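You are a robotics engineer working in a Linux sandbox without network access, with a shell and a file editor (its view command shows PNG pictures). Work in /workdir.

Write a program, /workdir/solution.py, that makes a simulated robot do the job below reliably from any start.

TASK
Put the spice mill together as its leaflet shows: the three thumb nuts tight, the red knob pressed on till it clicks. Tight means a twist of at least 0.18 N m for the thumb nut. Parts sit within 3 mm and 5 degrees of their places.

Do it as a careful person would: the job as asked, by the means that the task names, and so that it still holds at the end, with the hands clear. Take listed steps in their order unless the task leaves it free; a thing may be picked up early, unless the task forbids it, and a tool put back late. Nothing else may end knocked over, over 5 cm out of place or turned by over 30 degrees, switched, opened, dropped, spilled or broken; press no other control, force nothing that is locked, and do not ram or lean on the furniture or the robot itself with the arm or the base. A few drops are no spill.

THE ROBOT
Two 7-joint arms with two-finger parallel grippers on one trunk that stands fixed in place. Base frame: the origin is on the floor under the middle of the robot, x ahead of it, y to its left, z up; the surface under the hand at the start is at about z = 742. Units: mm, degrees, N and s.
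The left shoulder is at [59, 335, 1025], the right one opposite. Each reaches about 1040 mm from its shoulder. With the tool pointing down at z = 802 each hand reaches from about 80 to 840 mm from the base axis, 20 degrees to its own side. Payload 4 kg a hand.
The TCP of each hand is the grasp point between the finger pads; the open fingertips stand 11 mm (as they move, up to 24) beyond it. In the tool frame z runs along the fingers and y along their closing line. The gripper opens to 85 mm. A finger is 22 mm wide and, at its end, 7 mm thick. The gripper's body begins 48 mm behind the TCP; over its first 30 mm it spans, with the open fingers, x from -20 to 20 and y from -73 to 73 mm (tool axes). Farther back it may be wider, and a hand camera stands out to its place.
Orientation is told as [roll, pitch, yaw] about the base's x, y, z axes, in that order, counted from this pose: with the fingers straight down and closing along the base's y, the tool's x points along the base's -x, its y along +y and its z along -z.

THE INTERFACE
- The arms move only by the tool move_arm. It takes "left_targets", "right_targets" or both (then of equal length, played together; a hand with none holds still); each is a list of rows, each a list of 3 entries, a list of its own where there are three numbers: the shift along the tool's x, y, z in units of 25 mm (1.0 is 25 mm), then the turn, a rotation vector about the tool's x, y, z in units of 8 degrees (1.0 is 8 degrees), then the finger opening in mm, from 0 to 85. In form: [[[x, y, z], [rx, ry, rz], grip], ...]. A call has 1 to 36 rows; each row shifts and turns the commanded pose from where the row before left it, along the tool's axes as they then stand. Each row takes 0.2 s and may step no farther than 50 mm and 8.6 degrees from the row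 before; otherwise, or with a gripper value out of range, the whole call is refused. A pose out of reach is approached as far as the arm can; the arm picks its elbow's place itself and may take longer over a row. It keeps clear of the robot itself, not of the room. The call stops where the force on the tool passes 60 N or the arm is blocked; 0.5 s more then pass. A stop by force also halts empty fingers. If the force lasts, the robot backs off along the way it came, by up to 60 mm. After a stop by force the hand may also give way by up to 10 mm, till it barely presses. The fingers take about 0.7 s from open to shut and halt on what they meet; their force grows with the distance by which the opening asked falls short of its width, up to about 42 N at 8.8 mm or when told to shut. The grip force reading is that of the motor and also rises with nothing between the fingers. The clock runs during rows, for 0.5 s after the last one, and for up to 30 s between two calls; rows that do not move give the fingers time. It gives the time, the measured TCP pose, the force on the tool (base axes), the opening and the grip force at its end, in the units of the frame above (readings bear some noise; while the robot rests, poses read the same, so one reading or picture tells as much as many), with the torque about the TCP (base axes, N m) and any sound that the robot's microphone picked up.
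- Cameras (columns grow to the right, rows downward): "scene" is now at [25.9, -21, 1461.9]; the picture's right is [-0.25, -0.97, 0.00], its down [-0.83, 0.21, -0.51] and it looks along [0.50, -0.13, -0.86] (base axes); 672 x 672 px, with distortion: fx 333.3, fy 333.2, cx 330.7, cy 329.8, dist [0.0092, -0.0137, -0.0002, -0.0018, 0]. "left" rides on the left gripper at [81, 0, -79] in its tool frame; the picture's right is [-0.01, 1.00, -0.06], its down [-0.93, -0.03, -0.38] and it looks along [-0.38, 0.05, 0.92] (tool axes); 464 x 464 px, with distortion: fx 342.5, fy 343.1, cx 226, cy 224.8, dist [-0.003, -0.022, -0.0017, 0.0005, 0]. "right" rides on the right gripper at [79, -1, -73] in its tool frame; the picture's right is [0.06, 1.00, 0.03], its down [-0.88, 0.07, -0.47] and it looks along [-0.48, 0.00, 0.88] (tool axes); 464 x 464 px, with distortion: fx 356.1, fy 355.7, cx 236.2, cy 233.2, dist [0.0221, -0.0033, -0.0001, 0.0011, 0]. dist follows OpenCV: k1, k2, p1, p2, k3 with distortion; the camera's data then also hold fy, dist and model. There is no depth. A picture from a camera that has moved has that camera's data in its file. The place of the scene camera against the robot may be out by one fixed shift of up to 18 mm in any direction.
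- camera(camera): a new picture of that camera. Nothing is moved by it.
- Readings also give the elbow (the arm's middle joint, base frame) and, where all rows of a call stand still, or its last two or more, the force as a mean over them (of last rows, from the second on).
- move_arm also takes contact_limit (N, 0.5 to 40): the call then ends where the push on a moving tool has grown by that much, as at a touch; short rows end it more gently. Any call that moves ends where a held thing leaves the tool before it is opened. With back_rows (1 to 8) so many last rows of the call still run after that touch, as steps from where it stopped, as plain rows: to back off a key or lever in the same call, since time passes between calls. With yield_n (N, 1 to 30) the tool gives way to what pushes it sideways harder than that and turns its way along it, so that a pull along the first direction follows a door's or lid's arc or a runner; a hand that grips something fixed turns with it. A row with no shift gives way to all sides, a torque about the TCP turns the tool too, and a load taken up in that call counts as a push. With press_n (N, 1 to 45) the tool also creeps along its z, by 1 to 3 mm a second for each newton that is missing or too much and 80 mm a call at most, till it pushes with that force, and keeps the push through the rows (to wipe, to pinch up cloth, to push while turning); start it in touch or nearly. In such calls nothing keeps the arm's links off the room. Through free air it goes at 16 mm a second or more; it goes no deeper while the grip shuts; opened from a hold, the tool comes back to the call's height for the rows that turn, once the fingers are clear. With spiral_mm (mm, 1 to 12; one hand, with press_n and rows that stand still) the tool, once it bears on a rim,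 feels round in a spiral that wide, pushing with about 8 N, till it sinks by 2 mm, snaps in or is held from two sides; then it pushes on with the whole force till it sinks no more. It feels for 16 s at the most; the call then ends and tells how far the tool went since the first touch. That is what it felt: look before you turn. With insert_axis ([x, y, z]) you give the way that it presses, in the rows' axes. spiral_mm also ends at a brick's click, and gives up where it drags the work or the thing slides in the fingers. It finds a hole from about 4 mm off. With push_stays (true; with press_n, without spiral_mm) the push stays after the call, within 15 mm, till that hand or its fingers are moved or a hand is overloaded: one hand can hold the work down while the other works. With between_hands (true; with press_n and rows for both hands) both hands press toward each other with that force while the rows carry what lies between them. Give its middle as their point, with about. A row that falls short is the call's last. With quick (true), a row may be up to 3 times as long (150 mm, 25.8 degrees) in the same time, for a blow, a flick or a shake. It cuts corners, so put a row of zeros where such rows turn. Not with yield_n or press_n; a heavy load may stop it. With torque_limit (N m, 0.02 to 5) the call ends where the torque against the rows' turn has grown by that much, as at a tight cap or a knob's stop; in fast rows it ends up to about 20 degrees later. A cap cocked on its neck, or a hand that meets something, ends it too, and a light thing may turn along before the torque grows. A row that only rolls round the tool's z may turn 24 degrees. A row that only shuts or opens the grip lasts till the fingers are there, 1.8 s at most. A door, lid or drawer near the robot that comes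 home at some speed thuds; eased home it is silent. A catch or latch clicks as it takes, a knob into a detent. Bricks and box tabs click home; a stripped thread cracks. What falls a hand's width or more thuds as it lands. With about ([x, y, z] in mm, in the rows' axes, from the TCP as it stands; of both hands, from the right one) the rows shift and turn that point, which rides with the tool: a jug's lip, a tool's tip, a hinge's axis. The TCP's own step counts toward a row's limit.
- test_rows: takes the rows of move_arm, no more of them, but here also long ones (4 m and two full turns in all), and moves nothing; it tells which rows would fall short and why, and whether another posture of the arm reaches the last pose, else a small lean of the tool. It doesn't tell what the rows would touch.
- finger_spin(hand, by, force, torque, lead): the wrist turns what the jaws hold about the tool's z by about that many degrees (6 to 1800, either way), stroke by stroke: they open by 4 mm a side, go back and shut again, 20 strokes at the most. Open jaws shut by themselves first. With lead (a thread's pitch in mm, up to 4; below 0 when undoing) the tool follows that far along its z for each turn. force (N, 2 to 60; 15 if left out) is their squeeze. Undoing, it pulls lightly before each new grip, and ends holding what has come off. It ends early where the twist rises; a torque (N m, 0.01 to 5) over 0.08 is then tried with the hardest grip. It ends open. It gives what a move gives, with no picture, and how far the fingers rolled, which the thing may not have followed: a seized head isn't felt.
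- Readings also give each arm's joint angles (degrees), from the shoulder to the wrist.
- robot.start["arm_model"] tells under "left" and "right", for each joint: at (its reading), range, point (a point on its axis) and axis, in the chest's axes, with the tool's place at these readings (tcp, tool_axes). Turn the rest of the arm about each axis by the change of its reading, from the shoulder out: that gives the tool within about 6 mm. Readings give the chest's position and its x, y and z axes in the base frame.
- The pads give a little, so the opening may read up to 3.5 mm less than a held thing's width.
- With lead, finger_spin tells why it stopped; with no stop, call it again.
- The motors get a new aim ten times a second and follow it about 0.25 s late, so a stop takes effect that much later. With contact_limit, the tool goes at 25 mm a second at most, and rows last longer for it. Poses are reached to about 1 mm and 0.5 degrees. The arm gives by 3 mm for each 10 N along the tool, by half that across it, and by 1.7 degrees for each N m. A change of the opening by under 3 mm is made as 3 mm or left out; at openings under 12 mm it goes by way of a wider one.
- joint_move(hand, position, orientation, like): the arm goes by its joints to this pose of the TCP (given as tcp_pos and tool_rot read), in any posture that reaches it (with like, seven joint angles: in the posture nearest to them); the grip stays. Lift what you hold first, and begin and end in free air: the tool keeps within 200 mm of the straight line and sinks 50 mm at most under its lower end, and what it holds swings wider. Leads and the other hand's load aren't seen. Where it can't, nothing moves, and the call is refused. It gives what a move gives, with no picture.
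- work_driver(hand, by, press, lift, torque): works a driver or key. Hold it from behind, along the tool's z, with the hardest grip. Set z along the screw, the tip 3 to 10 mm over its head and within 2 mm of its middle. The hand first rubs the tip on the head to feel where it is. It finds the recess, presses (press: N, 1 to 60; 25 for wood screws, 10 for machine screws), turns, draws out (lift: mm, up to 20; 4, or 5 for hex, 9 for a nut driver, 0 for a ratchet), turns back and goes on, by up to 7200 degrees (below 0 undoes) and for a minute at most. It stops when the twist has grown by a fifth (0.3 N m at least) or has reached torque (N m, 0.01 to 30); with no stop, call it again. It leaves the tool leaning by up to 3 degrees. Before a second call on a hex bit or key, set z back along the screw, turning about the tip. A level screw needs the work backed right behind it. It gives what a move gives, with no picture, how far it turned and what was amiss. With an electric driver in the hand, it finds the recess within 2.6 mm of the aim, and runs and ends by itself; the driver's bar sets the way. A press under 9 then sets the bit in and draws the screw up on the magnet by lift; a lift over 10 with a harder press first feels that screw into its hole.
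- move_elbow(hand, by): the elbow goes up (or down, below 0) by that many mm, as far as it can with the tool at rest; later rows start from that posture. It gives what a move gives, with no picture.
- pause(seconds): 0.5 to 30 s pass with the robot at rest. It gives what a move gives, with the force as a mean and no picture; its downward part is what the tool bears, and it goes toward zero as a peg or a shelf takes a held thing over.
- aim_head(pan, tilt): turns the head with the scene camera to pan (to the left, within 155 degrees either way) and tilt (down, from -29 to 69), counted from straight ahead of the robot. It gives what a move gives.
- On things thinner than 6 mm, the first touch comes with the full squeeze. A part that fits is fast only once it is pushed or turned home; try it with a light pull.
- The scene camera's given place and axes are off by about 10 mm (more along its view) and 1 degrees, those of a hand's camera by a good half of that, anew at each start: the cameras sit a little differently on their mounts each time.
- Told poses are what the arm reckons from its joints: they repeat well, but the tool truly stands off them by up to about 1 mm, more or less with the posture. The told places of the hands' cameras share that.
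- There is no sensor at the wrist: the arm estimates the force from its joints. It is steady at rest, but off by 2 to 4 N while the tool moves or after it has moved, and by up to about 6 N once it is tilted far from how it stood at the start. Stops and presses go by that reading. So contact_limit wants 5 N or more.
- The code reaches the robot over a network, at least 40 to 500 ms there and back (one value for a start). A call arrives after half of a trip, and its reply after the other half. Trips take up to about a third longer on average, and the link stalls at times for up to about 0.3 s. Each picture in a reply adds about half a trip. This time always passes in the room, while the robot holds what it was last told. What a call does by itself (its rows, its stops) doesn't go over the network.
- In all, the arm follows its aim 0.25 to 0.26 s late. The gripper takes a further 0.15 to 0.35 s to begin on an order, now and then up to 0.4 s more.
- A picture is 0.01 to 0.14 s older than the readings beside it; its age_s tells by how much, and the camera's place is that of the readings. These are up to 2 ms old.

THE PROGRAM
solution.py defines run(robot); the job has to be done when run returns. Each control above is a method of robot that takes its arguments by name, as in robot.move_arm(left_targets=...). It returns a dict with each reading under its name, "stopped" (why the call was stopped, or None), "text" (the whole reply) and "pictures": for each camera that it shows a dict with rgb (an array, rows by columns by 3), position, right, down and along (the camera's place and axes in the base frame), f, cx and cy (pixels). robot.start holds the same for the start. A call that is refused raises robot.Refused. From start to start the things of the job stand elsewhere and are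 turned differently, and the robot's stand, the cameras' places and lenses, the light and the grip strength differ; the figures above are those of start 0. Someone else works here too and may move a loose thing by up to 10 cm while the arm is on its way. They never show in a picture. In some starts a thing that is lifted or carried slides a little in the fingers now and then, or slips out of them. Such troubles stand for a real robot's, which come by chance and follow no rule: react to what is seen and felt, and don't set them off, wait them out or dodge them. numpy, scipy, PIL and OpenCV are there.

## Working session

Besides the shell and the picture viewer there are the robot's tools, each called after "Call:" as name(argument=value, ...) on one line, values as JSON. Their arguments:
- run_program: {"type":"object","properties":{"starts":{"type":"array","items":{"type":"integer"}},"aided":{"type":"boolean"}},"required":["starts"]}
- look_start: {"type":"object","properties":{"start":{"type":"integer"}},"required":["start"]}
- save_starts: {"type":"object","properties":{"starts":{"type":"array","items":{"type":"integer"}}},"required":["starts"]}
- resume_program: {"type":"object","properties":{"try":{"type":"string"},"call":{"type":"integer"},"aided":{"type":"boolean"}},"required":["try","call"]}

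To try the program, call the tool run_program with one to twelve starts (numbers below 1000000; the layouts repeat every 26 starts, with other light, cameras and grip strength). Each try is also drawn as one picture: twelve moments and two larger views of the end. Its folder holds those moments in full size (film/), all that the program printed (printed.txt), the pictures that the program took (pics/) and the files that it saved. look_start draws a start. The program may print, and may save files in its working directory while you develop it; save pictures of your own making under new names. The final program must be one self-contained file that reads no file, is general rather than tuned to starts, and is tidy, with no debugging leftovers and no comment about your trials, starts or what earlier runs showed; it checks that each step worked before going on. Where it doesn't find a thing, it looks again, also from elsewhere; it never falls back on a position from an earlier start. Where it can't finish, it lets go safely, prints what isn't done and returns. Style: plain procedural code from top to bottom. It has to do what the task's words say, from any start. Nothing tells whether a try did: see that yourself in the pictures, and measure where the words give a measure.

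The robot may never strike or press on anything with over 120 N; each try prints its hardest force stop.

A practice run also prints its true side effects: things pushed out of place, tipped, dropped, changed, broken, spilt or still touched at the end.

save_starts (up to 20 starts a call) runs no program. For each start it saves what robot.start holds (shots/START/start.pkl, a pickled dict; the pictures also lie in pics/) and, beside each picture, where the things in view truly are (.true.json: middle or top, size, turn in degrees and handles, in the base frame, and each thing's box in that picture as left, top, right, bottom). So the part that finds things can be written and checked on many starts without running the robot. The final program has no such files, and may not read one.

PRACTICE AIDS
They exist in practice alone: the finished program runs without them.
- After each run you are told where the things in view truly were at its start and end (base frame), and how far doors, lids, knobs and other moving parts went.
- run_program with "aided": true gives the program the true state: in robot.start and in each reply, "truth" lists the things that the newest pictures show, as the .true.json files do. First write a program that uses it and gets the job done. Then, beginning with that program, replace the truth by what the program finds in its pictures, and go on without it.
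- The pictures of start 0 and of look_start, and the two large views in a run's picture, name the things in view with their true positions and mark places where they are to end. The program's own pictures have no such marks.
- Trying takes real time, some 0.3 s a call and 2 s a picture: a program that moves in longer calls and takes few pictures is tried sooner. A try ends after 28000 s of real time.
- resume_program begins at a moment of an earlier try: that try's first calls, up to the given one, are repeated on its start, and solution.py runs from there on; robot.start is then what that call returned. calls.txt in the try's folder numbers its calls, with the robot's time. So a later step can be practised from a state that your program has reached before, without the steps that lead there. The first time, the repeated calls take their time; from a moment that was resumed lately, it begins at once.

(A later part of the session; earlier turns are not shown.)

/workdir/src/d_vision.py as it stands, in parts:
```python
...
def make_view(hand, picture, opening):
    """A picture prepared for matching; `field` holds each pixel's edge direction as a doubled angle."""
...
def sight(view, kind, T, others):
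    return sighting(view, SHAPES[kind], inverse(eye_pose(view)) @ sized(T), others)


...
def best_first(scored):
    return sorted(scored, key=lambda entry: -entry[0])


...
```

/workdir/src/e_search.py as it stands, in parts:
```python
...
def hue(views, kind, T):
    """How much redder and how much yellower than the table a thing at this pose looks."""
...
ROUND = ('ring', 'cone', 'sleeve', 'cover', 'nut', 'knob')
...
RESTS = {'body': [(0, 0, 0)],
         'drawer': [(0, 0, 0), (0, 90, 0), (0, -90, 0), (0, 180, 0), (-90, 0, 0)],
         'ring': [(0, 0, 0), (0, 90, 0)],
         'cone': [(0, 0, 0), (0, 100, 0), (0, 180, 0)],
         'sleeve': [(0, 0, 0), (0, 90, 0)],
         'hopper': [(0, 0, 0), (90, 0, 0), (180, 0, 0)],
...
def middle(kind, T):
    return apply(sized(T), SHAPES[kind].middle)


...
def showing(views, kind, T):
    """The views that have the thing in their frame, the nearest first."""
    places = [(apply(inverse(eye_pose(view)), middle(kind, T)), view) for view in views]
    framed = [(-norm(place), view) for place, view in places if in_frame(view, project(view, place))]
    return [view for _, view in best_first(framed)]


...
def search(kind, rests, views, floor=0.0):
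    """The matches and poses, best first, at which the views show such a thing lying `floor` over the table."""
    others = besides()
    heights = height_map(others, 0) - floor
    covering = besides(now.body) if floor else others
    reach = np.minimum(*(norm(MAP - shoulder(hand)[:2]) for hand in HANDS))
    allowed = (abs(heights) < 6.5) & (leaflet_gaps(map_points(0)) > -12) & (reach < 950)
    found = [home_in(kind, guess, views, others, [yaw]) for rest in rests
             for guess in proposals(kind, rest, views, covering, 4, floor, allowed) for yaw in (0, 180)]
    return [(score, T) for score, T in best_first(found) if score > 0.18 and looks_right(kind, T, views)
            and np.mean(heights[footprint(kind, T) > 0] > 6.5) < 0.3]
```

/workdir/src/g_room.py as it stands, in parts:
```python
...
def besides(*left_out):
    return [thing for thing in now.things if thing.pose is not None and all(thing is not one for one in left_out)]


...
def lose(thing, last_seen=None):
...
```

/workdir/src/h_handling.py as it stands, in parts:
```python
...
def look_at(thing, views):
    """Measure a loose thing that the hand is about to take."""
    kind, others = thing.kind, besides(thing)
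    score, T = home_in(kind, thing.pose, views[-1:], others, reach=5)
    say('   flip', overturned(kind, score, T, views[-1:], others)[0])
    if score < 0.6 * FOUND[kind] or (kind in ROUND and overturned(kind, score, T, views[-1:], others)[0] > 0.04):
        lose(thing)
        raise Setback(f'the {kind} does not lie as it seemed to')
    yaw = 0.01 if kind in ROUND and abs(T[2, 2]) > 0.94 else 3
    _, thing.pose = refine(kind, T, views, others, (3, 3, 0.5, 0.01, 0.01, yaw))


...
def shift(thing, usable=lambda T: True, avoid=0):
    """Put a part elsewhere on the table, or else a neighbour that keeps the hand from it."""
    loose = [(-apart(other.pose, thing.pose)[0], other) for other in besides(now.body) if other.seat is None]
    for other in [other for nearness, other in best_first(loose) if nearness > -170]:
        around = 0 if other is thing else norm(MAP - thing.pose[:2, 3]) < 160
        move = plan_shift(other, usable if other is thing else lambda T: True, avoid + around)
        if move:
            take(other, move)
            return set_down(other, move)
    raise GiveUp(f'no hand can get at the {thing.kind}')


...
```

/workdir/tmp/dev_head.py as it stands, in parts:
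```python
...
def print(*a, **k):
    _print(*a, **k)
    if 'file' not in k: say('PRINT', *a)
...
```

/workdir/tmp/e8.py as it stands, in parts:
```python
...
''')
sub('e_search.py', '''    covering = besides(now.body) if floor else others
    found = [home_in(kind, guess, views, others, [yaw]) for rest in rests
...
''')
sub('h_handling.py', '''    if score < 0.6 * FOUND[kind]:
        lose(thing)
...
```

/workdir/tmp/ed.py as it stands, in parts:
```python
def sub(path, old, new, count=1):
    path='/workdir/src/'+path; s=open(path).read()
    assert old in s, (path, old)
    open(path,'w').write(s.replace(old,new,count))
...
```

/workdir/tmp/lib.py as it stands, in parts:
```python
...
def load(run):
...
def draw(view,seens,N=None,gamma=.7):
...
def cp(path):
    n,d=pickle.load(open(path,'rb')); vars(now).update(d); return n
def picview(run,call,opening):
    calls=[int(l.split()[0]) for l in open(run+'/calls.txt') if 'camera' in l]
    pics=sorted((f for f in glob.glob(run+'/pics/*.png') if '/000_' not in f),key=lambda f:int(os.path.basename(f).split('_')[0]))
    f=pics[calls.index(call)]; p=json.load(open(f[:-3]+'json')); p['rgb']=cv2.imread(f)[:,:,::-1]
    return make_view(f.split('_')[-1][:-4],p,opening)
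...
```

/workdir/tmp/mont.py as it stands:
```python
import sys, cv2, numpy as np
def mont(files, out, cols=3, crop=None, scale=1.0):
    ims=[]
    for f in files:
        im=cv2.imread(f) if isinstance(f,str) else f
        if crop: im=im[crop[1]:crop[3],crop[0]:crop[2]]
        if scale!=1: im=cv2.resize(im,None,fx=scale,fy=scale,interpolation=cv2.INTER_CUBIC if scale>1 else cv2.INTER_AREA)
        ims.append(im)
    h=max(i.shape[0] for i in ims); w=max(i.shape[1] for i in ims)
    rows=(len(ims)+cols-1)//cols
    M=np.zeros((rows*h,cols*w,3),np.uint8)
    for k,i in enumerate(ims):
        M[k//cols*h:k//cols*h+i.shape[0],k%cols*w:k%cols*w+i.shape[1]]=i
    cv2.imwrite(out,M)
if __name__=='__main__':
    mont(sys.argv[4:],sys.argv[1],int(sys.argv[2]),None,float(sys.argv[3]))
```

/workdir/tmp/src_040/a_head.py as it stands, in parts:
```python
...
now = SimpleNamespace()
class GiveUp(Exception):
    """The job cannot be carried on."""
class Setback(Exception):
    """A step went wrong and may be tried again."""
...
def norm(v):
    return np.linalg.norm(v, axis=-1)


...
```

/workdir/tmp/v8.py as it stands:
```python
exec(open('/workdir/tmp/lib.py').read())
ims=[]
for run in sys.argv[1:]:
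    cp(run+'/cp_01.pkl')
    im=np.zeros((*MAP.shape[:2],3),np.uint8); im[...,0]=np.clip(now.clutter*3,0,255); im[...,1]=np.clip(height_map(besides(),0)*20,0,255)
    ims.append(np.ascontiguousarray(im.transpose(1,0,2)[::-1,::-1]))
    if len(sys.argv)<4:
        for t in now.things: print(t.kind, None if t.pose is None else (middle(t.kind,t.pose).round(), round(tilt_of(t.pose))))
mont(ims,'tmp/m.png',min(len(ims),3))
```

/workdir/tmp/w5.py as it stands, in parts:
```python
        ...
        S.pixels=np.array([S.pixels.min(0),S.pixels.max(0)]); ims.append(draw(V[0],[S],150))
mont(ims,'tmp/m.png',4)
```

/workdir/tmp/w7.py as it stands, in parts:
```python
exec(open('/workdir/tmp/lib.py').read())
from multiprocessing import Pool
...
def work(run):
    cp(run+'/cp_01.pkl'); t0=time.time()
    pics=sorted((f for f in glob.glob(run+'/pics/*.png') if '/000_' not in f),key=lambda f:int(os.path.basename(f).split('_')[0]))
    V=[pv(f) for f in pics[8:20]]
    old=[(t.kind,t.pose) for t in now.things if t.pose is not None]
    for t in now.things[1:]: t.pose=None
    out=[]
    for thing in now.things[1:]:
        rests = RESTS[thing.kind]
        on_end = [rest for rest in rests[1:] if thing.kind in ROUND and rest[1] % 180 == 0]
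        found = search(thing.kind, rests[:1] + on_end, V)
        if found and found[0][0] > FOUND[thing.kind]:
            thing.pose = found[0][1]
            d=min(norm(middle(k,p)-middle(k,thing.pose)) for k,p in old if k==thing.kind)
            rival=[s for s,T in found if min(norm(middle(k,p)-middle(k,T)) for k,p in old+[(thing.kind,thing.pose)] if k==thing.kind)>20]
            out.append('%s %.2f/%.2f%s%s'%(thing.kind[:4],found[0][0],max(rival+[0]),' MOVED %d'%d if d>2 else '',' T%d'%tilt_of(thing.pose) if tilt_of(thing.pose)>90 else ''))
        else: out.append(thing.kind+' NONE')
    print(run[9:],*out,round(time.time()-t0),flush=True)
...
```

```bash
cd /workdir && cat > tmp/w8.py <<'EOF'
exec(open('/workdir/tmp/lib.py').read())
def pv(f,o=85):
    p=json.load(open(f[:-3]+'json')); p['rgb']=cv2.imread(f)[:,:,::-1]
    return make_view(f.split('_')[-1][:-4],p,o)
ims=[]
for run,kind in (('runs/040_start48','crank'),('runs/040_start44','crank'),('runs/040_start42','knob'),('runs/040_start47','knob')):
    cp(run+'/cp_01.pkl')
    pics=sorted((f for f in glob.glob(run+'/pics/*.png') if '/000_' not in f),key=lambda f:int(os.path.basename(f).split('_')[0]))
    V=[pv(f) for f in pics[8:20]]
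    i=[t.kind for t in now.things].index(kind); true=now.things[i].pose
    for t in now.things[i:]: t.pose=None
    rests = RESTS[kind]
    found=search(kind, rests[:1] + [rest for rest in rests[1:] if kind in ROUND and rest[1] % 180 == 0], V)
    s,T=[f for f in found if norm(middle(kind,f[1])-middle(kind,true))>20][0]
    print(run,kind,s,middle(kind,T),middle(kind,true),hue(V,kind,T),hue(V,kind,true))
    W=showing(V,kind,T)
    print([(len(sight(v,kind,T,besides()).points),sight(v,kind,T,besides()).whole) for v in W])
    for v in (W*3)[:3]: ims.append(draw(v,[sight(v,kind,T,besides())],170))
mont(ims,'tmp/m.png',3)
EOF
python3 tmp/w8.py
```

```text
runs/040_start48 crank 0.5335454081949311 [ 842.64 -201.26  743.56] [ 465.99 -258.08  743.46] (np.float64(-0.18194750243056745), np.float64(-0.17350899634908634)) (np.float64(-0.19768152119305737), np.float64(-0.30601611355885083))
[(12, 197), (12, 207)]
runs/040_start44 crank 0.3977741069425962 [821.86 -77.71 755.55] [454.69  58.38 755.74] (np.float64(-0.029053897806596396), np.float64(-0.338508172373551)) (np.float64(-0.042320610953506144), np.float64(-0.39775470557736137))
[(72, 208), (72, 196)]
runs/040_start42 knob 0.44565443149073913 [735.32 468.08 758.94] [696.36 190.11 759.28] (np.float64(0.6332400085268572), np.float64(0.1853237525600191)) (np.float64(0.8224629882610555), np.float64(-0.24727381082235933))
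[(76, 76)]
runs/040_start47 knob 0.38114455898674005 [742.34 456.52 758.68] [ 692.11 -130.38  758.81] (np.float64(0.5779737902346387), np.float64(-0.04479545113161443)) (np.float64(0.5620010053404725), np.float64(-0.035433293919294506))
[(75, 75)]
```

View /workdir/tmp/m.png

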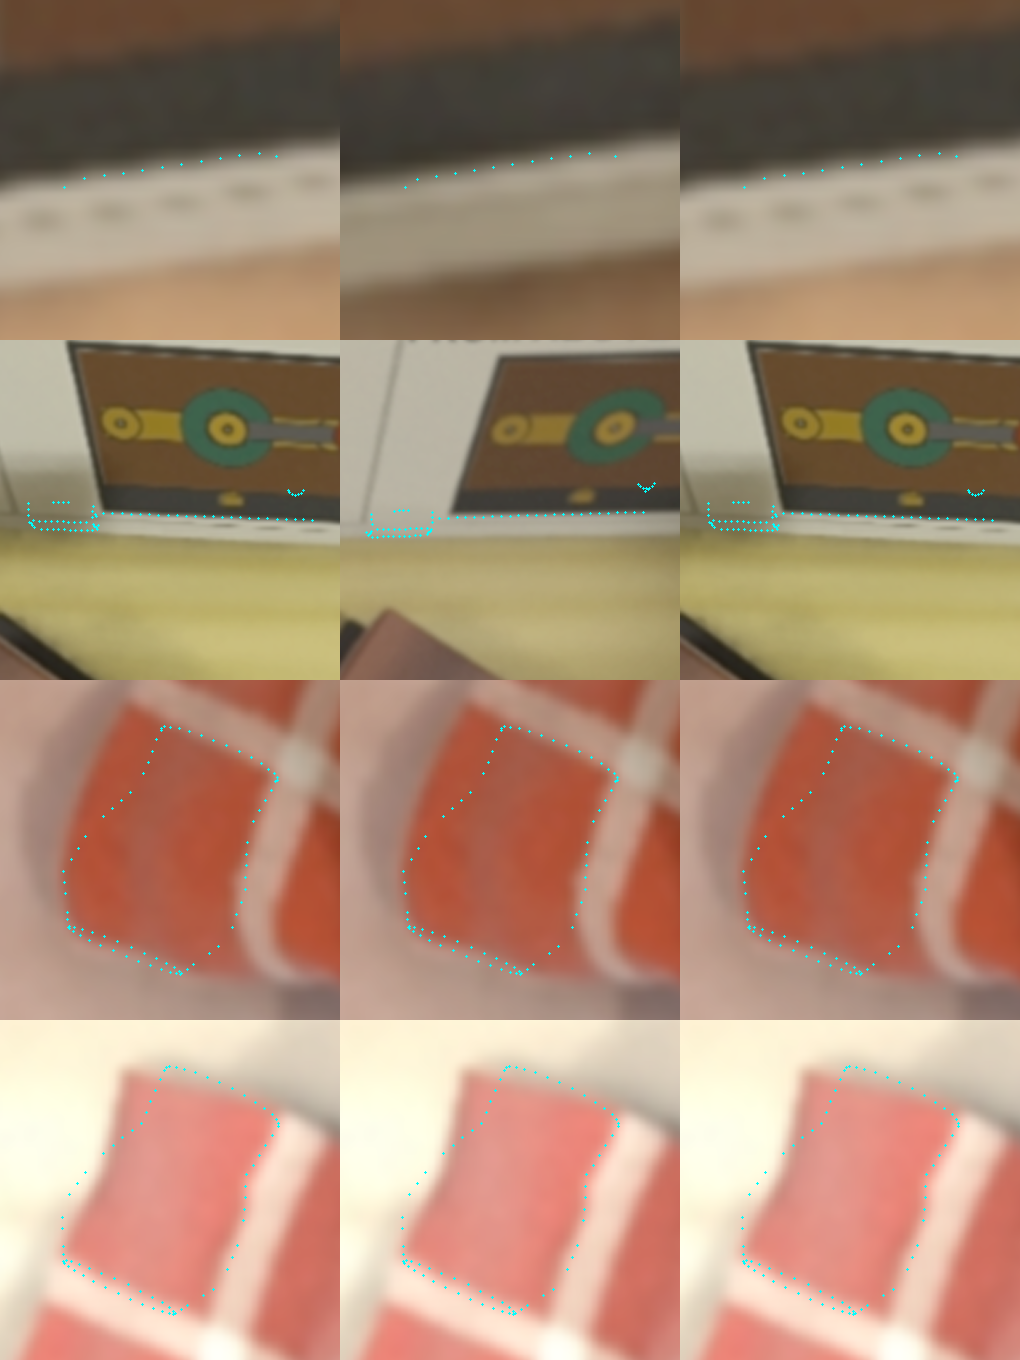

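```bash
cd /workdir/tmp && cat > e9.py <<'EOF'
from ed import *
sub('e_search.py', '''    """The matches and poses, best first, at which the views show such a thing lying `floor` over the table."""
    others = besides()
''', '''    """The matches and poses, best first, at which the views show such a thing lying `floor` over the table."""
    def weight(T):
        sightings = [sight(view, kind, T, others) for view in showing(views, kind, T)]
        return max([min(1, len(seen.points) / (0.65 * seen.whole)) for seen in sightings], default=0)

    others = besides()
''')
sub('e_search.py', '''for yaw in (0, 180)]
    return [(score, T) for score, T in best_first(found) if''', '''for yaw in (0, 180)]
    found = best_first([(score * weight(T), T) for score, T in found])
    return [(score, T) for score, T in found if''')
sub('h_handling.py', '''    raise GiveUp(f'no hand can get at the {thing.kind}')
''', '''    lose(thing)
    raise Setback(f'no hand can get at the {thing.kind}')
''')
EOF
python3 e9.py; cd ..; python3 tmp/w7.py runs/040_start{39,44,48,49} runs/034_start*
```

```text
start39 hopp 0.73/0.29 draw 0.58/0.20 cove 0.72/0.00 ring 0.69/0.25 cran 0.59/0.31 knob 0.64/0.00 nut 0.75/0.00 nut 0.72/0.00 nut 0.70/0.00 cone 0.48/0.21 MOVED 337 slee 0.76/0.00 15
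start44 hopp 0.72/0.30 draw 0.56/0.00 cove 0.70/0.00 ring 0.69/0.23 cran 0.60/0.33 knob 0.61/0.00 nut 0.77/0.00 nut 0.73/0.00 nut 0.69/0.00 cone 0.44/0.20 slee 0.68/0.00 15
start48 hopp 0.64/0.27 draw 0.49/0.00 cove 0.63/0.00 ring 0.68/0.21 cran 0.59/0.27 knob 0.59/0.00 nut 0.72/0.29 nut 0.71/0.29 nut 0.70/0.29 cone 0.68/0.00 slee 0.72/0.32 16
start49 hopp 0.64/0.27 draw 0.53/0.00 cove 0.67/0.00 ring 0.66/0.20 cran 0.58/0.24 knob 0.58/0.20 nut 0.71/0.27 nut 0.70/0.27 nut 0.69/0.27 cone 0.57/0.00 slee 0.68/0.00 16
start13 hopp 0.71/0.22 draw 0.54/0.18 cove 0.68/0.00 ring 0.65/0.26 cran 0.60/0.35 knob 0.63/0.00 nut 0.74/0.34 nut 0.74/0.34 nut 0.68/0.34 cone 0.62/0.28 slee 0.72/0.23 15
start14 hopp 0.74/0.27 draw 0.60/0.19 cove 0.76/0.00 ring 0.65/0.22 cran 0.52/0.26 knob 0.62/0.00 nut 0.80/0.19 nut 0.78/0.19 nut 0.77/0.19 cone 0.55/0.24 slee 0.63/0.00 17
start15 hopp 0.76/0.29 draw 0.50/0.00 cover NONE ring 0.66/0.21 cran 0.50/0.26 knob 0.66/0.00 nut 0.74/0.00 nut 0.70/0.00 nut 0.69/0.00 cone 0.51/0.21 slee 0.65/0.00 17
start16 hopp 0.71/0.30 draw 0.53/0.00 cove 0.70/0.00 ring 0.64/0.22 cran 0.60/0.30 knob 0.65/0.00 nut 0.70/0.00 nut 0.70/0.00 nut 0.63/0.00 cone 0.69/0.22 slee 0.77/0.00 16
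start17 hopp 0.61/0.27 draw 0.51/0.18 cove 0.66/0.00 ring 0.60/0.23 cran 0.57/0.32 knob 0.57/0.00 nut 0.66/0.00 nut 0.61/0.00 nut 0.58/0.00 cone 0.65/0.23 slee 0.73/0.00 14
start18 hopp 0.63/0.26 draw 0.47/0.00 cove 0.65/0.00 ring 0.59/0.21 cran 0.53/0.26 knob 0.58/0.00 nut 0.74/0.00 nut 0.72/0.00 nut 0.66/0.00 cone 0.47/0.19 slee 0.72/0.19 15
```

```bash
cd /workdir && grep -n "PRINT" runs/040_start{42,49,44,47}/log.txt | cut -c1-150; awk '/DONE make_room/{p=1} p{print} /DONE shut_drawer/{exit}' runs/040_start49/log.txt | cut -c1-190
```

```text
runs/040_start42/log.txt:54: 155  337 PRINT Setback: the drawer is not in the fingers
runs/040_start42/log.txt:92: 211  470 PRINT Setback: the drawer does not go in
runs/040_start42/log.txt:115: 248  532 PRINT Setback: the drawer does not go in
runs/040_start42/log.txt:135: 281  587 PRINT Setback: the drawer does not go in
runs/040_start42/log.txt:414: 667 1568 PRINT Setback: the nut is no longer where it was
runs/040_start42/log.txt:554: 889 2171 PRINT The mill is put together: the three nuts are tight and the knob has clicked.
runs/040_start49/log.txt:28: 100  263 PRINT Setback: the body is not in the fingers
runs/040_start49/log.txt:51: 140  352 PRINT Setback: the drawer does not go in
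runs/040_start49/log.txt:70: 173  414 PRINT Setback: the drawer does not go in
runs/040_start49/log.txt:99: 216  514 PRINT Setback: the ring is no longer where it was
runs/040_start49/log.txt:454: 713 2046 PRINT The mill is put together: the three nuts are tight and the knob has clicked.
runs/040_start44/log.txt:27: 102  229 PRINT Setback: the body is not in the fingers
runs/040_start44/log.txt:423: 666 1799 PRINT The mill is put together: the three nuts are tight and the knob has clicked.
runs/040_start47/log.txt:262: 435 1020 PRINT Setback: the cover does not go on
runs/040_start47/log.txt:439: 671 1584 PRINT The mill is put together: the three nuts are tight and the knob has clicked.
 118  300 DONE make_room
 121  314   fit 16 look_at drawer 0.56 [0.46 0.23 0.18] [ 0.   -0.    0.09] true [-0.1 -1.3 -0.5] tilt 0
 121  314   fit 17 look_at drawer 0.56 [ 0.28  0.07 -0.11] [-0.    0.   -0.01] true [-0.4 -1.4 -0.4] tilt 0
 124  319   fit 18 look_at drawer 0.57 [ 0.01  0.03 -0.33] [0.   0.   0.08] true [-0.4 -1.4 -0.1] tilt 0
 124  319   fit 19 look_at drawer 0.57 [ 0.1   0.01 -0.03] [ 0.   -0.    0.02] true [-0.5 -1.4 -0. ] tilt 0
 131  331   fit 20 measure_hold drawer 0.47 [ 0.03  0.28 -0.23] [ 0.03 -0.03  0.27] true [-0.3 -1.1 -0.6] tilt 0
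 131  331   fit 21 measure_hold drawer 0.51 [0.16 0.05 0.  ] [ 0.05 -0.11 -0.  ] true [-0.7 -1.2 -0.1] tilt 0
 131  331    hold drawer 0.0 0.47 0.51 [ 0.38  0.41 -0.73] 0.31
 135  341   fit 22 measure_hold drawer 0.42 [ 0.03  0.11 -0.11] [ 0.03 -0.01  0.05] true [-0.7 -1.3  0.3] tilt 0
 135  341   fit 23 measure_hold drawer 0.41 [ 0.01 -0.11 -0.09] [-0.03  0.1  -0.  ] true [-0.5 -1.2  0.9] tilt 0
 135  341    hold drawer 0.47 0.42 0.41 [-0.15 -0.05 -0.69] 0.11
 135  341   fit 24 measure body 0.62 [-0.05 -0.19 -0.26] [ 0.   -0.    0.22] true [-0.6 -1.6  0. ] tilt 0
 135  341   fit 25 measure body 0.62 [ 0.09  0.57 -0.51] [ 0.   -0.    0.18] true [-0.7 -1.5  0.3] tilt 0
 135  341   fit 26 measure body 0.62 [ 0.08 -0.01 -0.18] [ 0. -0.  0.] true [-0.6 -1.6  0.2] tilt 0
 139  347    > move_arm {'contact_limit': 6} stopped in row 5 (left hand): touch [-1.2, -2.4, -2.5]
 140  349    > move_arm {'contact_limit': 6} stopped in row 6 (left hand): touch [-1.1, -2.2, -2.7]
 140  352 PRINT Setback: the drawer does not go in
 143  357   fit 27 measure_hold drawer 0.51 [ 0.11 -0.05 -0.13] [ 0.02 -0.03 -0.07] true [-0.7 -1.2  0. ] tilt 0
 143  357   fit 28 measure_hold drawer 0.52 [ 0.37  0.14 -0.19] [ 0.06 -0.14 -0.  ] true [-0.9 -1.2  0.2] tilt 0
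 143  357    hold drawer 0.42 0.51 0.52 [ 0.3   0.01 -0.32] 0.2
 150  372   fit 29 look_at drawer 0.56 [ 0.03 -0.07 -0.24] [-0.    0.    0.13] true [-0.5 -1.2 -0.7] tilt 0
 150  372   fit 30 look_at drawer 0.57 [ 0.15 -0.01 -0.29] [-0.    0.    0.01] true [-0.6 -1.1 -0.5] tilt 0
 153  378   fit 31 look_at drawer 0.60 [ 0.48 -0.22 -0.22] [ 0.   -0.   -0.05] true [-0.3 -0.9 -0.2] tilt 0
 153  378   fit 32 look_at drawer 0.58 [ 0.18  0.03 -0.07] [ 0.   -0.    0.14] true [-0.5 -1.  -0.2] tilt 0
 159  388   fit 33 measure_hold drawer 0.48 [-0.14  0.06 -0.18] [ 0.01 -0.02 -0.  ] true [-0.6 -1.9 -0.1] tilt 0
 159  388   fit 34 measure_hold drawer 0.51 [0.07 0.03 0.04] [-0.01  0.02 -0.  ] true [-0.9 -2.   0.4] tilt 0
 159  388    hold drawer 0.0 0.48 0.51 [ 0.11  0.17 -0.63] 0.01
 163  398   fit 35 measure_hold drawer 0.45 [ 0.    0.09 -0.09] [ 0.02 -0.03  0.02] true [-0.1 -1.7  0.1] tilt 0
 163  398   fit 36 measure_hold drawer 0.41 [-0.15 -0.09  0.04] [-0.08  0.27 -0.  ] true [ 0.4 -1.5  0.6] tilt 0
 163  398    hold drawer 0.48 0.45 0.41 [-0.53 -0.11 -0.55] 0.25
 163  398   fit 37 measure body 0.63 [-0.15 -0.13 -0.01] [ 0.   -0.   -0.06] true [-0.5 -1.4  0.2] tilt 0
 163  398   fit 38 measure body 0.63 [-0.15 -0.14 -0.02] [ 0.   -0.   -0.05] true [-0.5 -1.4  0.2] tilt 0
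 163  398   fit 39 measure body 0.63 [ 0.01 -0.01 -0.02] [ 0. -0.  0.] true [-0.5 -1.4  0.2] tilt 0
 172  410    > move_arm {'contact_limit': 6} stopped in row 5 (left hand): touch [-1.6, -0.2, -0.2]
 173  412    > move_arm {'contact_limit': 6} stopped in row 7 (left hand): touch [-1.5, -0.4, -0.2]
 173  414 PRINT Setback: the drawer does not go in
 176  420   fit 40 measure_hold drawer 0.51 [ 0.04 -0.06 -0.09] [ 0.03 -0.05 -0.03] true [-0.2 -1.6  0.3] tilt 0
 176  420   fit 41 measure_hold drawer 0.51 [ 0.32  0.13 -0.13] [ 0.04 -0.08  0.  ] true [-0.3 -1.7  0.4] tilt 0
 176  420    hold drawer 0.45 0.51 0.51 [ 0.18 -0.01 -0.22] 0.15
 183  434   fit 42 look_at drawer 0.55 [ 0.46  0.11 -0.33] [-0.    0.   -0.07] true [ 0.6 -1.1 -0.7] tilt 0
 183  434   fit 43 look_at drawer 0.56 [ 0.36  0.11 -0.31] [-0.    0.    0.04] true [ 0.3 -1.2 -0.3] tilt 0
 186  440   fit 44 look_at drawer 0.60 [ 0.25 -0.04 -0.22] [ 0.   -0.    0.11] true [ 0.  -1.1 -0.1] tilt 0
 186  440   fit 45 look_at drawer 0.59 [ 0.05 -0.01 -0.05] [-0.    0.    0.05] true [-0.  -1.1 -0.1] tilt 0
 192  451   fit 46 measure_hold drawer 0.47 [-0.1   0.01 -0.18] [ 0.02 -0.03  0.03] true [ 0.1 -1.2 -0. ] tilt 0
 192  451   fit 47 measure_hold drawer 0.50 [ 0.22  0.02 -0.02] [ 0.03 -0.08 -0.  ] true [-0.3 -1.3  0.5] tilt 0
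 192  451    hold drawer 0.0 0.47 0.5 [ 0.3   0.11 -0.7 ] 0.12
 196  460   fit 48 measure_hold drawer 0.43 [-0.01  0.08 -0.09] [ 0.02 -0.    0.06] true [-0.2 -1.6  0.3] tilt 0
 196  460   fit 49 measure_hold drawer 0.43 [0.16 0.03 0.07] [ 0.05 -0.19 -0.  ] true [-0.1 -1.5  0.7] tilt 0
 196  460    hold drawer 0.47 0.43 0.43 [-0.04  0.05 -0.52] 0.21
 196  460   fit 50 measure body 0.63 [-0.04  0.04  0.01] [ 0.   -0.   -0.01] true [-0.5 -1.5  0.2] tilt 0
 196  460   fit 51 measure body 0.63 [-0.04  0.04  0.02] [ 0. -0. -0.] true [-0.5 -1.5  0.2] tilt 0
 196  460   fit 52 measure body 0.63 [-0.   -0.    0.01] [ 0. -0. -0.] true [-0.5 -1.5  0.2] tilt 0
 203  480   fit 53 measure body 0.68 [-0.3  -0.04 -0.22] [0.   0.   0.06] true [-0.2 -0.6  0.4] tilt 0
 203  480   fit 54 measure body 0.68 [-0.25 -0.76 -0.31] [0.   0.   0.09] true [-0.2 -0.7  0.5] tilt 0
 203  480   fit 55 measure body 0.67 [-0.    0.01 -0.05] [0.   0.   0.01] true [-0.2 -0.7  0.5] tilt 0
 206  487    > move_arm {'contact_limit': 6} stopped in row 34 (left hand): touch [-2.0, -0.6, -0.2]
 207  497 drawer short 0.39
 211  502   fit 56 gap_of drawer 0.44 [-0.33  0.2  -0.01] [ 0.03  0.01 -0.  ] true [ 0.6 -0.7  1. ] tilt 0
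 211  502    gap drawer [-0.99 -0.71  1.16] 0.44
 211  502 checkpoint 03
 211  502 DONE shut_drawer
```

```bash
cd /workdir && head -30 runs/034_start15/log.txt | cut -c1-200 | grep -v '>' ; python3 tmp/v8.py runs/034_start15; sed -n '/^13[3-9] /p;/^14[01] /p;/^16[4-9] /p;/^17[0-4] /p;/^19[7-9] /p;/^200 /p' runs/040_start49/joints.txt | cut -c1-250; echo; sed -n '/^20[3-9] /p;/^21[01] /p;/^24[0-8] /p;/^27[4-9] /p;/^28[01] /p;/^30[4-9] /p;/^31[0-5] /p' runs/040_start42/joints.txt | cut -c1-250
```

```text
  71  144 leaflet 0.45 [ 792.   -240.5   743.47] -88.67 475.88 None
  71  144 finds []
  71  144 checkpoint 01
  71  144 DONE take_stock
  99  219 finds []
 130  284 finds []
 159  344 finds []
 159  344 PRINT Stopped at making room for the work: the cover is nowhere to be seen. Not done: making room for the work, putting the drawer in, fitting the ring, fitting the cone, fitting the sleeve,
 165  363 END mill drawer [ -36.8 -207.4   17.3] 59.0 0
 165  363 END grinding ring [ -19.9 -128.1    9.5] -27.0 0
 165  363 END grinding cone [230.4 -33.2  15.3] -130.0 0
body (array([504., -98., 822.]), 0)
hopper (array([ 693., -413.,  772.]), 0)
drawer (array([ 422., -287.,  760.]), 0)
cover None
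ring (array([ 457., -211.,  752.]), 0)
crank (array([ 660., -601.,  754.]), 0)
knob (array([ 728., -229.,  756.]), 81)
nut (array([497., 107., 750.]), 0)
nut (array([ 539., -333.,  750.]), 0)
nut (array([ 614., -195.,  750.]), 0)
cone (array([ 729., -174.,  758.]), 0)
sleeve (array([702.,  73., 763.]), 0)
134 move_arm l [ 433 -198  857] [  0 -12  15] [ 51  55 -23  58  32  69  89] off [-10   1 -23   1  20   3 -10] 645 open 59.7 30.5 F [-0.2, -1.1, 0.6] drawer [-14.7  -0.8  17.6] tilt 0 yaw -75.0
136 move_arm l [ 442 -196  801] [  0 -12  16] [ 50  59 -21  60  34  64  88] off [ -9   1 -21   1  21   3 -11] 640 open 59.7 30.6 F [-0.1, -2.3, -0.9] drawer [-15.1  -0.7  16.9] tilt 0 yaw -75.0
137 move_arm l [ 443 -197  789] [  0 -12  16] [ 50  60 -21  60  34  62  87] off [ -9   1 -21   1  21   3 -11] 639 open 59.7 30.9 F [0.3, -1.6, -0.7] drawer [-15.   -0.8  16.8] tilt 0 yaw -75.0
138 move_arm l [ 442 -197  789] [  0 -12  16] [ 51  60 -21  61  34  62  87] off [ -9   1 -21   1  20   3 -11] 638 open 59.7 30.6 F [0.4, -2.1, -1.0] drawer [-14.9  -0.8  17. ] tilt 0 yaw -75.0
139 move_arm l [ 446 -196  790] [  0 -12  16] [ 50  60 -21  61  34  62  87] off [ -9   1 -21   1  20   3 -11] 639 open 59.7 30.7 F [-1.2, -2.4, -2.5] drawer [-14.8  -0.2  16.9] tilt 0 yaw -75.0
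140 move_arm l [ 447 -196  790] [  0 -12  16] [ 50  60 -21  61  34  62  87] off [ -9   1 -21   1  20   3 -11] 639 open 59.7 30.6 F [-1.1, -2.2, -2.7] drawer [-14.5  -1.   16.8] tilt 0 yaw -75.0
141 move_arm l [ 442 -197  790] [  0 -12  16] [ 50  60 -21  61  34  62  87] off [ -9   1 -21   1  21   3 -11] 639 open 59.7 30.7 F [1.8, -2.3, -1.1] drawer [-15.3  -0.4  17.1] tilt 0 yaw -75.0
164 move_arm l [ 443 -196  802] [  0 -12  15] [ 50  59 -22  60  35  64  87] off [ -9   1 -22   1  21   4 -11] 641 open 59.7 31.1 F [-0.6, 0.1, 1.7] drawer [-13.8  -0.7  17.4] tilt 0 yaw -75.0
165 move_arm l [ 443 -197  790] [  0 -12  15] [ 50  60 -22  60  35  63  87] off [ -9   1 -22   1  21   4 -11] 640 open 59.7 30.6 F [-0.1, 0.5, 1.5] drawer [-13.7  -0.9  17.7] tilt 0 yaw -75.0
166 move_arm l [ 443 -197  791] [  0 -12  15] [ 50  60 -22  60  35  63  87] off [ -9   2 -22   1  21   4 -11] 640 open 59.7 31.0 F [-0.3, 0.5, 1.6] drawer [-13.7  -0.7  17.1] tilt 0 yaw -75.0
167 move_arm l [ 442 -196  790] [  0 -12  16] [ 50  60 -22  61  35  62  86] off [-10   2 -22   1  21   4 -11] 637 open 59.7 31.1 F [-0.3, 0.1, -0.1] drawer [-14.2  -0.6  18.2] tilt 1 yaw -74.0
168 move_arm l [ 443 -197  790] [  0 -12  15] [ 50  60 -22  60  35  63  87] off [ -9   2 -22   1  21   4 -11] 640 open 59.7 30.6 F [-0.5, 0.6, -0.2] drawer [-13.8  -0.6  17.4] tilt 0 yaw -75.0
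169 move_arm l [ 443 -197  790] [  0 -12  15] [ 50  60 -22  60  35  63  87] off [ -9   1 -22   1  21   4 -11] 640 open 59.7 31.4 F [-0.5, 0.7, -0.4] drawer [-13.8  -0.9  17.3] tilt 0 yaw -75.0
170 move_arm l [ 442 -197  790] [  0 -12  15] [ 50  60 -22  61  35  63  87] off [ -9   1 -22   1  21   4 -11] 639 open 59.7 30.7 F [-0.1, 0.5, -0.4] drawer [-14.   -1.1  17.3] tilt 0 yaw -75.0
171 move_arm l [ 442 -196  790] [  0 -13  16] [ 51  60 -21  61  35  62  86] off [ -9   1 -21   1  21   4 -11] 638 open 59.7 30.9 F [-0.6, 0.0, -0.8] drawer [-14.8  -0.6  17.3] tilt 1 yaw -74.0
172 move_arm l [ 447 -195  790] [  0 -12  16] [ 50  60 -22  61  35  63  87] off [ -9   1 -22   1  21   4 -11] 639 open 59.7 31.3 F [-1.6, -0.2, -0.2] drawer [-14.1  -0.9  17.5] tilt 1 yaw -74.0
173 move_arm l [ 447 -195  790] [  0 -12  16] [ 50  60 -22  60  35  62  87] off [ -9   1 -22   1  21   3 -11] 640 open 59.7 30.6 F [-1.5, -0.4, -0.2] drawer [-14.1  -0.4  17.3] tilt 0 yaw -75.0
174 move_arm l [ 443 -197  790] [  0 -12  16] [ 50  60 -22  61  35  62  86] off [ -9   1 -22   1  21   4 -11] 639 open 59.7 30.4 F [0.8, 1.0, -1.5] drawer [-14.3  -1.2  17.7] tilt 1 yaw -75.0
197 move_arm l [ 443 -196  801] [  0 -12  16] [ 50  60 -23  60  35  64  87] off [-10   2 -23   1  22   4 -12] 640 open 59.7 30.4 F [0.7, -1.0, -0.1] drawer [-14.   -0.8  17.2] tilt 0 yaw -75.0
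198 move_arm l [ 443 -196  789] [  0 -12  16] [ 50  60 -22  61  35  63  86] off [-10   2 -22   1  22   4 -12] 639 open 59.7 31.2 F [1.0, -1.0, 1.0] drawer [-14.3  -0.4  17.4] tilt 0 yaw -75.0
199 move_arm l [ 484 -185  790] [  0 -12  16] [ 47  62 -23  57  35  64  91] off [ -9   2 -23   1  22   4 -11] 650 open 59.7 30.6 F [0.3, -1.6, -1.2] drawer [-14.4  -1.2  17. ] tilt 0 yaw -75.0
200 move_arm l [ 483 -185  790] [  0 -12  16] [ 47  62 -23  57  35  64  91] off [ -9   2 -23   1  22   4 -11] 650 open 66.4 0.0 F [0.4, -1.4, -0.7] drawer [-13.4  -0.7  18.9] tilt 0 yaw -75.0

203 move_arm r [568 -51 963] [   0    1 -157] [34 40 10 64 -6 76 -2] off [ 4 -1 10  1 -6  0  5] 630 open 54.8 40.0 F [0.3, -0.6, -1.1] drawer [-15.9  -0.4  15.5] tilt 3 yaw 113.0
205 move_arm r [635 -23 860] [   0    1 -157] [32 56  9 52 -7 72 -2] off [ 3 -1  9  1 -7  0  4] 667 open 54.8 39.9 F [0.7, 0.1, 0.4] drawer [-16.   -0.5  16.3] tilt 3 yaw 113.0
207 move_arm r [630 -29 808] [   0    1 -157] [31 58  8 57 -7 65 -1] off [ 3 -1  8  1 -8  0  5] 651 open 54.8 39.8 F [-0.9, -0.4, -0.5] drawer [-15.2   0.   15.9] tilt 3 yaw 113.0
208 move_arm r [630 -28 797] [   0    1 -157] [32 58  8 58 -7 63 -1] off [ 3  0  8  1 -8  0  5] 648 open 54.8 40.1 F [0.8, 0.1, 0.1] drawer [-15.4  -0.5  15.6] tilt 3 yaw 113.0
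209 move_arm r [624 -32 797] [   0    1 -157] [32 57  8 61 -7 61 -1] off [ 3  0  8  1 -8  0  5] 639 open 54.8 39.7 F [1.0, -0.7, 0.4] drawer [-15.9  -0.6  16.2] tilt 4 yaw 112.0
210 move_arm r [622 -32 796] [   1    1 -158] [32 57  8 61 -7 61 -2] off [ 3  0  8  1 -8  0  5] 639 open 54.8 40.0 F [0.5, 0.3, -0.7] drawer [-15.5  -0.9  16.2] tilt 3 yaw 112.0
211 move_arm r [622 -32 797] [   1    1 -158] [32 57  8 60 -7 62 -2] off [ 3 -1  8  1 -8  0  5] 641 open 54.8 39.7 F [0.9, 0.1, -0.6] drawer [-15.1  -0.2  15.6] tilt 3 yaw 112.0
240 move_arm r [627 -29 795] [   0    1 -158] [30 58  6 59 -5 63 -3] off [ 2 -1  6  1 -6 -1  4] 646 open 54.8 39.9 F [0.0, -0.3, 2.0] drawer [-15.4   0.1  13.8] tilt 1 yaw 112.0
241 move_arm r [627 -29 795] [   1    1 -157] [31 58  6 60 -5 62 -3] off [ 2 -1  6  1 -6 -1  4] 643 open 54.8 40.2 F [0.3, 0.4, 0.7] drawer [-15.4   0.1  14.7] tilt 1 yaw 113.0
242 move_arm r [627 -30 795] [   1    1 -157] [31 58  6 60 -5 62 -2] off [ 2 -1  6  1 -6 -1  4] 643 open 54.8 39.9 F [0.9, 0.9, 1.3] drawer [-15.6  -0.   14.7] tilt 1 yaw 113.0
243 move_arm r [627 -30 795] [   0    1 -158] [30 58  6 59 -5 62 -3] off [ 2  0  6  1 -6  0  4] 645 open 54.8 39.1 F [0.1, 1.1, -0.9] drawer [-15.9  -0.9  14.8] tilt 1 yaw 112.0
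244 move_arm r [620 -32 796] [   0    1 -158] [31 57  6 62 -5 60 -3] off [ 2  0  6  1 -6  0  4] 636 open 54.8 39.3 F [0.0, 0.2, -0.4] drawer [-15.7  -0.   14.5] tilt 1 yaw 112.0
245 move_arm r [619 -33 795] [   0    1 -158] [30 57  6 62 -5 61 -3] off [ 2 -1  6  1 -5  0  4] 637 open 54.8 39.4 F [1.0, -0.7, -0.3] drawer [-15.4  -0.7  13.7] tilt 1 yaw 112.0
246 move_arm r [618 -34 796] [   0    1 -158] [30 56  6 63 -5 60 -3] off [ 2 -1  6  1 -5 -1  4] 634 open 54.8 40.1 F [1.9, 0.2, -0.2] drawer [-15.1  -0.4  14.6] tilt 1 yaw 112.0
247 move_arm r [616 -34 795] [   0    1 -158] [31 56  6 63 -5 60 -3] off [ 2 -1  6  1 -5  0  4] 631 open 54.8 39.6 F [0.3, 0.4, -0.4] drawer [-15.2  -0.7  14. ] tilt 1 yaw 112.0
248 move_arm r [615 -34 795] [   0    1 -158] [30 56  5 64 -5 60 -3] off [ 2 -1  5  1 -5  0  4] 631 open 54.8 39.5 F [1.3, -0.8, 0.4] drawer [-15.6  -0.2  14.5] tilt 1 yaw 112.0
274 move_arm r [623 -31 794] [   0    1 -157] [30 58  4 60 -3 62 -3] off [ 1 -1  4  1 -3 -1  2] 642 open 54.8 39.3 F [0.7, 0.3, 1.1] drawer [-15.6  -0.   14.3] tilt 1 yaw 113.0
275 move_arm r [623 -32 796] [   0    1 -157] [30 58  4 60 -3 62 -4] off [ 1 -1  4  1 -4 -1  3] 642 open 54.8 39.6 F [1.0, 0.2, 1.0] drawer [-15.6   0.1  14.3] tilt 1 yaw 112.0
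276 move_arm r [623 -32 794] [   0    1 -157] [30 58  4 60 -3 62 -4] off [ 1 -1  4  1 -4 -1  2] 642 open 54.8 40.2 F [1.1, 0.9, 0.1] drawer [-15.4  -0.1  14.8] tilt 1 yaw 113.0
277 move_arm r [624 -31 795] [   0    1 -157] [30 58  4 60 -3 62 -4] off [ 1 -1  4  1 -4 -1  2] 643 open 54.8 39.8 F [0.5, 0.4, -0.8] drawer [-15.5   0.1  14.6] tilt 1 yaw 113.0
278 move_arm r [623 -31 795] [   0    1 -157] [30 58  4 60 -3 62 -3] off [ 1 -1  4  1 -3 -1  2] 642 open 54.8 40.0 F [0.6, 0.8, 0.4] drawer [-15.3  -0.2  14.4] tilt 1 yaw 113.0
279 move_arm r [615 -34 795] [   0    1 -157] [30 56  5 63 -4 60 -2] off [ 2 -1  5  1 -5 -1  3] 632 open 54.8 39.9 F [0.0, -0.7, 0.3] drawer [-15.1  -0.5  14.9] tilt 1 yaw 113.0
280 move_arm r [614 -36 795] [   1    1 -157] [31 56  5 64 -4 59 -3] off [ 2 -1  5  1 -5  0  4] 629 open 54.8 39.7 F [0.4, -0.7, 0.3] drawer [-15.   -0.7  14.6] tilt 1 yaw 113.0
281 move_arm r [613 -36 795] [   0    1 -157] [30 56  5 64 -4 60 -3] off [ 2 -1  5  1 -5  0  3] 631 open 54.8 39.7 F [0.2, 0.0, -0.6] drawer [-15.2  -0.5  13.8] tilt 1 yaw 113.0
304 move_arm r [ 407 -228  824] [   0    0 -162] [ 20  27   5 121  -4  32   6] off [ 3  0  5  1 -4  0  5] 378 open 62.7 0.1 F [0.8, 1.1, -1.7] 
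305 move_arm r [ 479 -520 1028] [  0   0 180] [-12  22  18  84  -7  76  31] off [12  0 18  0 -7  0  7] 553 open 62.7 0.0 F [0.6, 0.2, -0.3] 
306 move_arm l [ 407 -227  849] [   0    0 -163] [ 58  58   0  49   0  73 -75] off [ 0 -1  0  2  0 -1  0] 674 open 85.1 0.1 F [-0.4, -3.5, -1.3] 
308 move_arm l [ 407 -227  849] [   0    0 -163] [ 58  58   0  49   0  73 -75] off [ 0 -1  0  2  0 -1  0] 674 open 70.4 0.0 F [-0.4, -3.4, -1.3] 
309 move_arm l [ 407 -227  805] [   0    0 -162] [ 58  60   0  53   0  67 -76] off [ 0 -1  0  2  0 -1  0] 665 open 70.4 0.1 F [-0.7, -1.8, 0.1] 
311 move_arm l [ 406 -228  780] [   0    0 -162] [ 58  62   0  54   0  64 -76] off [ 0 -1  0  2  0 -1  0] 662 open 70.4 0.0 F [-2.3, -3.0, -0.2] 
312 move_arm l [ 406 -227  779] [   0    0 -163] [ 58  62   0  53   0  65 -75] off [ 0 -1  0  2  0 -1  0] 663 open 70.4 0.1 F [-1.7, -4.0, 0.5] 
313 move_arm l [ 406 -227  779] [   0    0 -163] [ 58  62   0  53   0  65 -75] off [ 0 -1  0  2  0 -1  0] 664 open 54.8 39.9 F [-1.2, -3.8, 0.9] 
314 move_arm l [ 407 -227  809] [   0    0 -163] [ 58  60   0  52   0  68 -75] off [ 0 -1  0  2  0 -1  0] 667 open 54.8 40.0 F [-1.9, -1.9, -0.5] drawer [-14.5   0.6  14. ] tilt 0 yaw 107.0
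```

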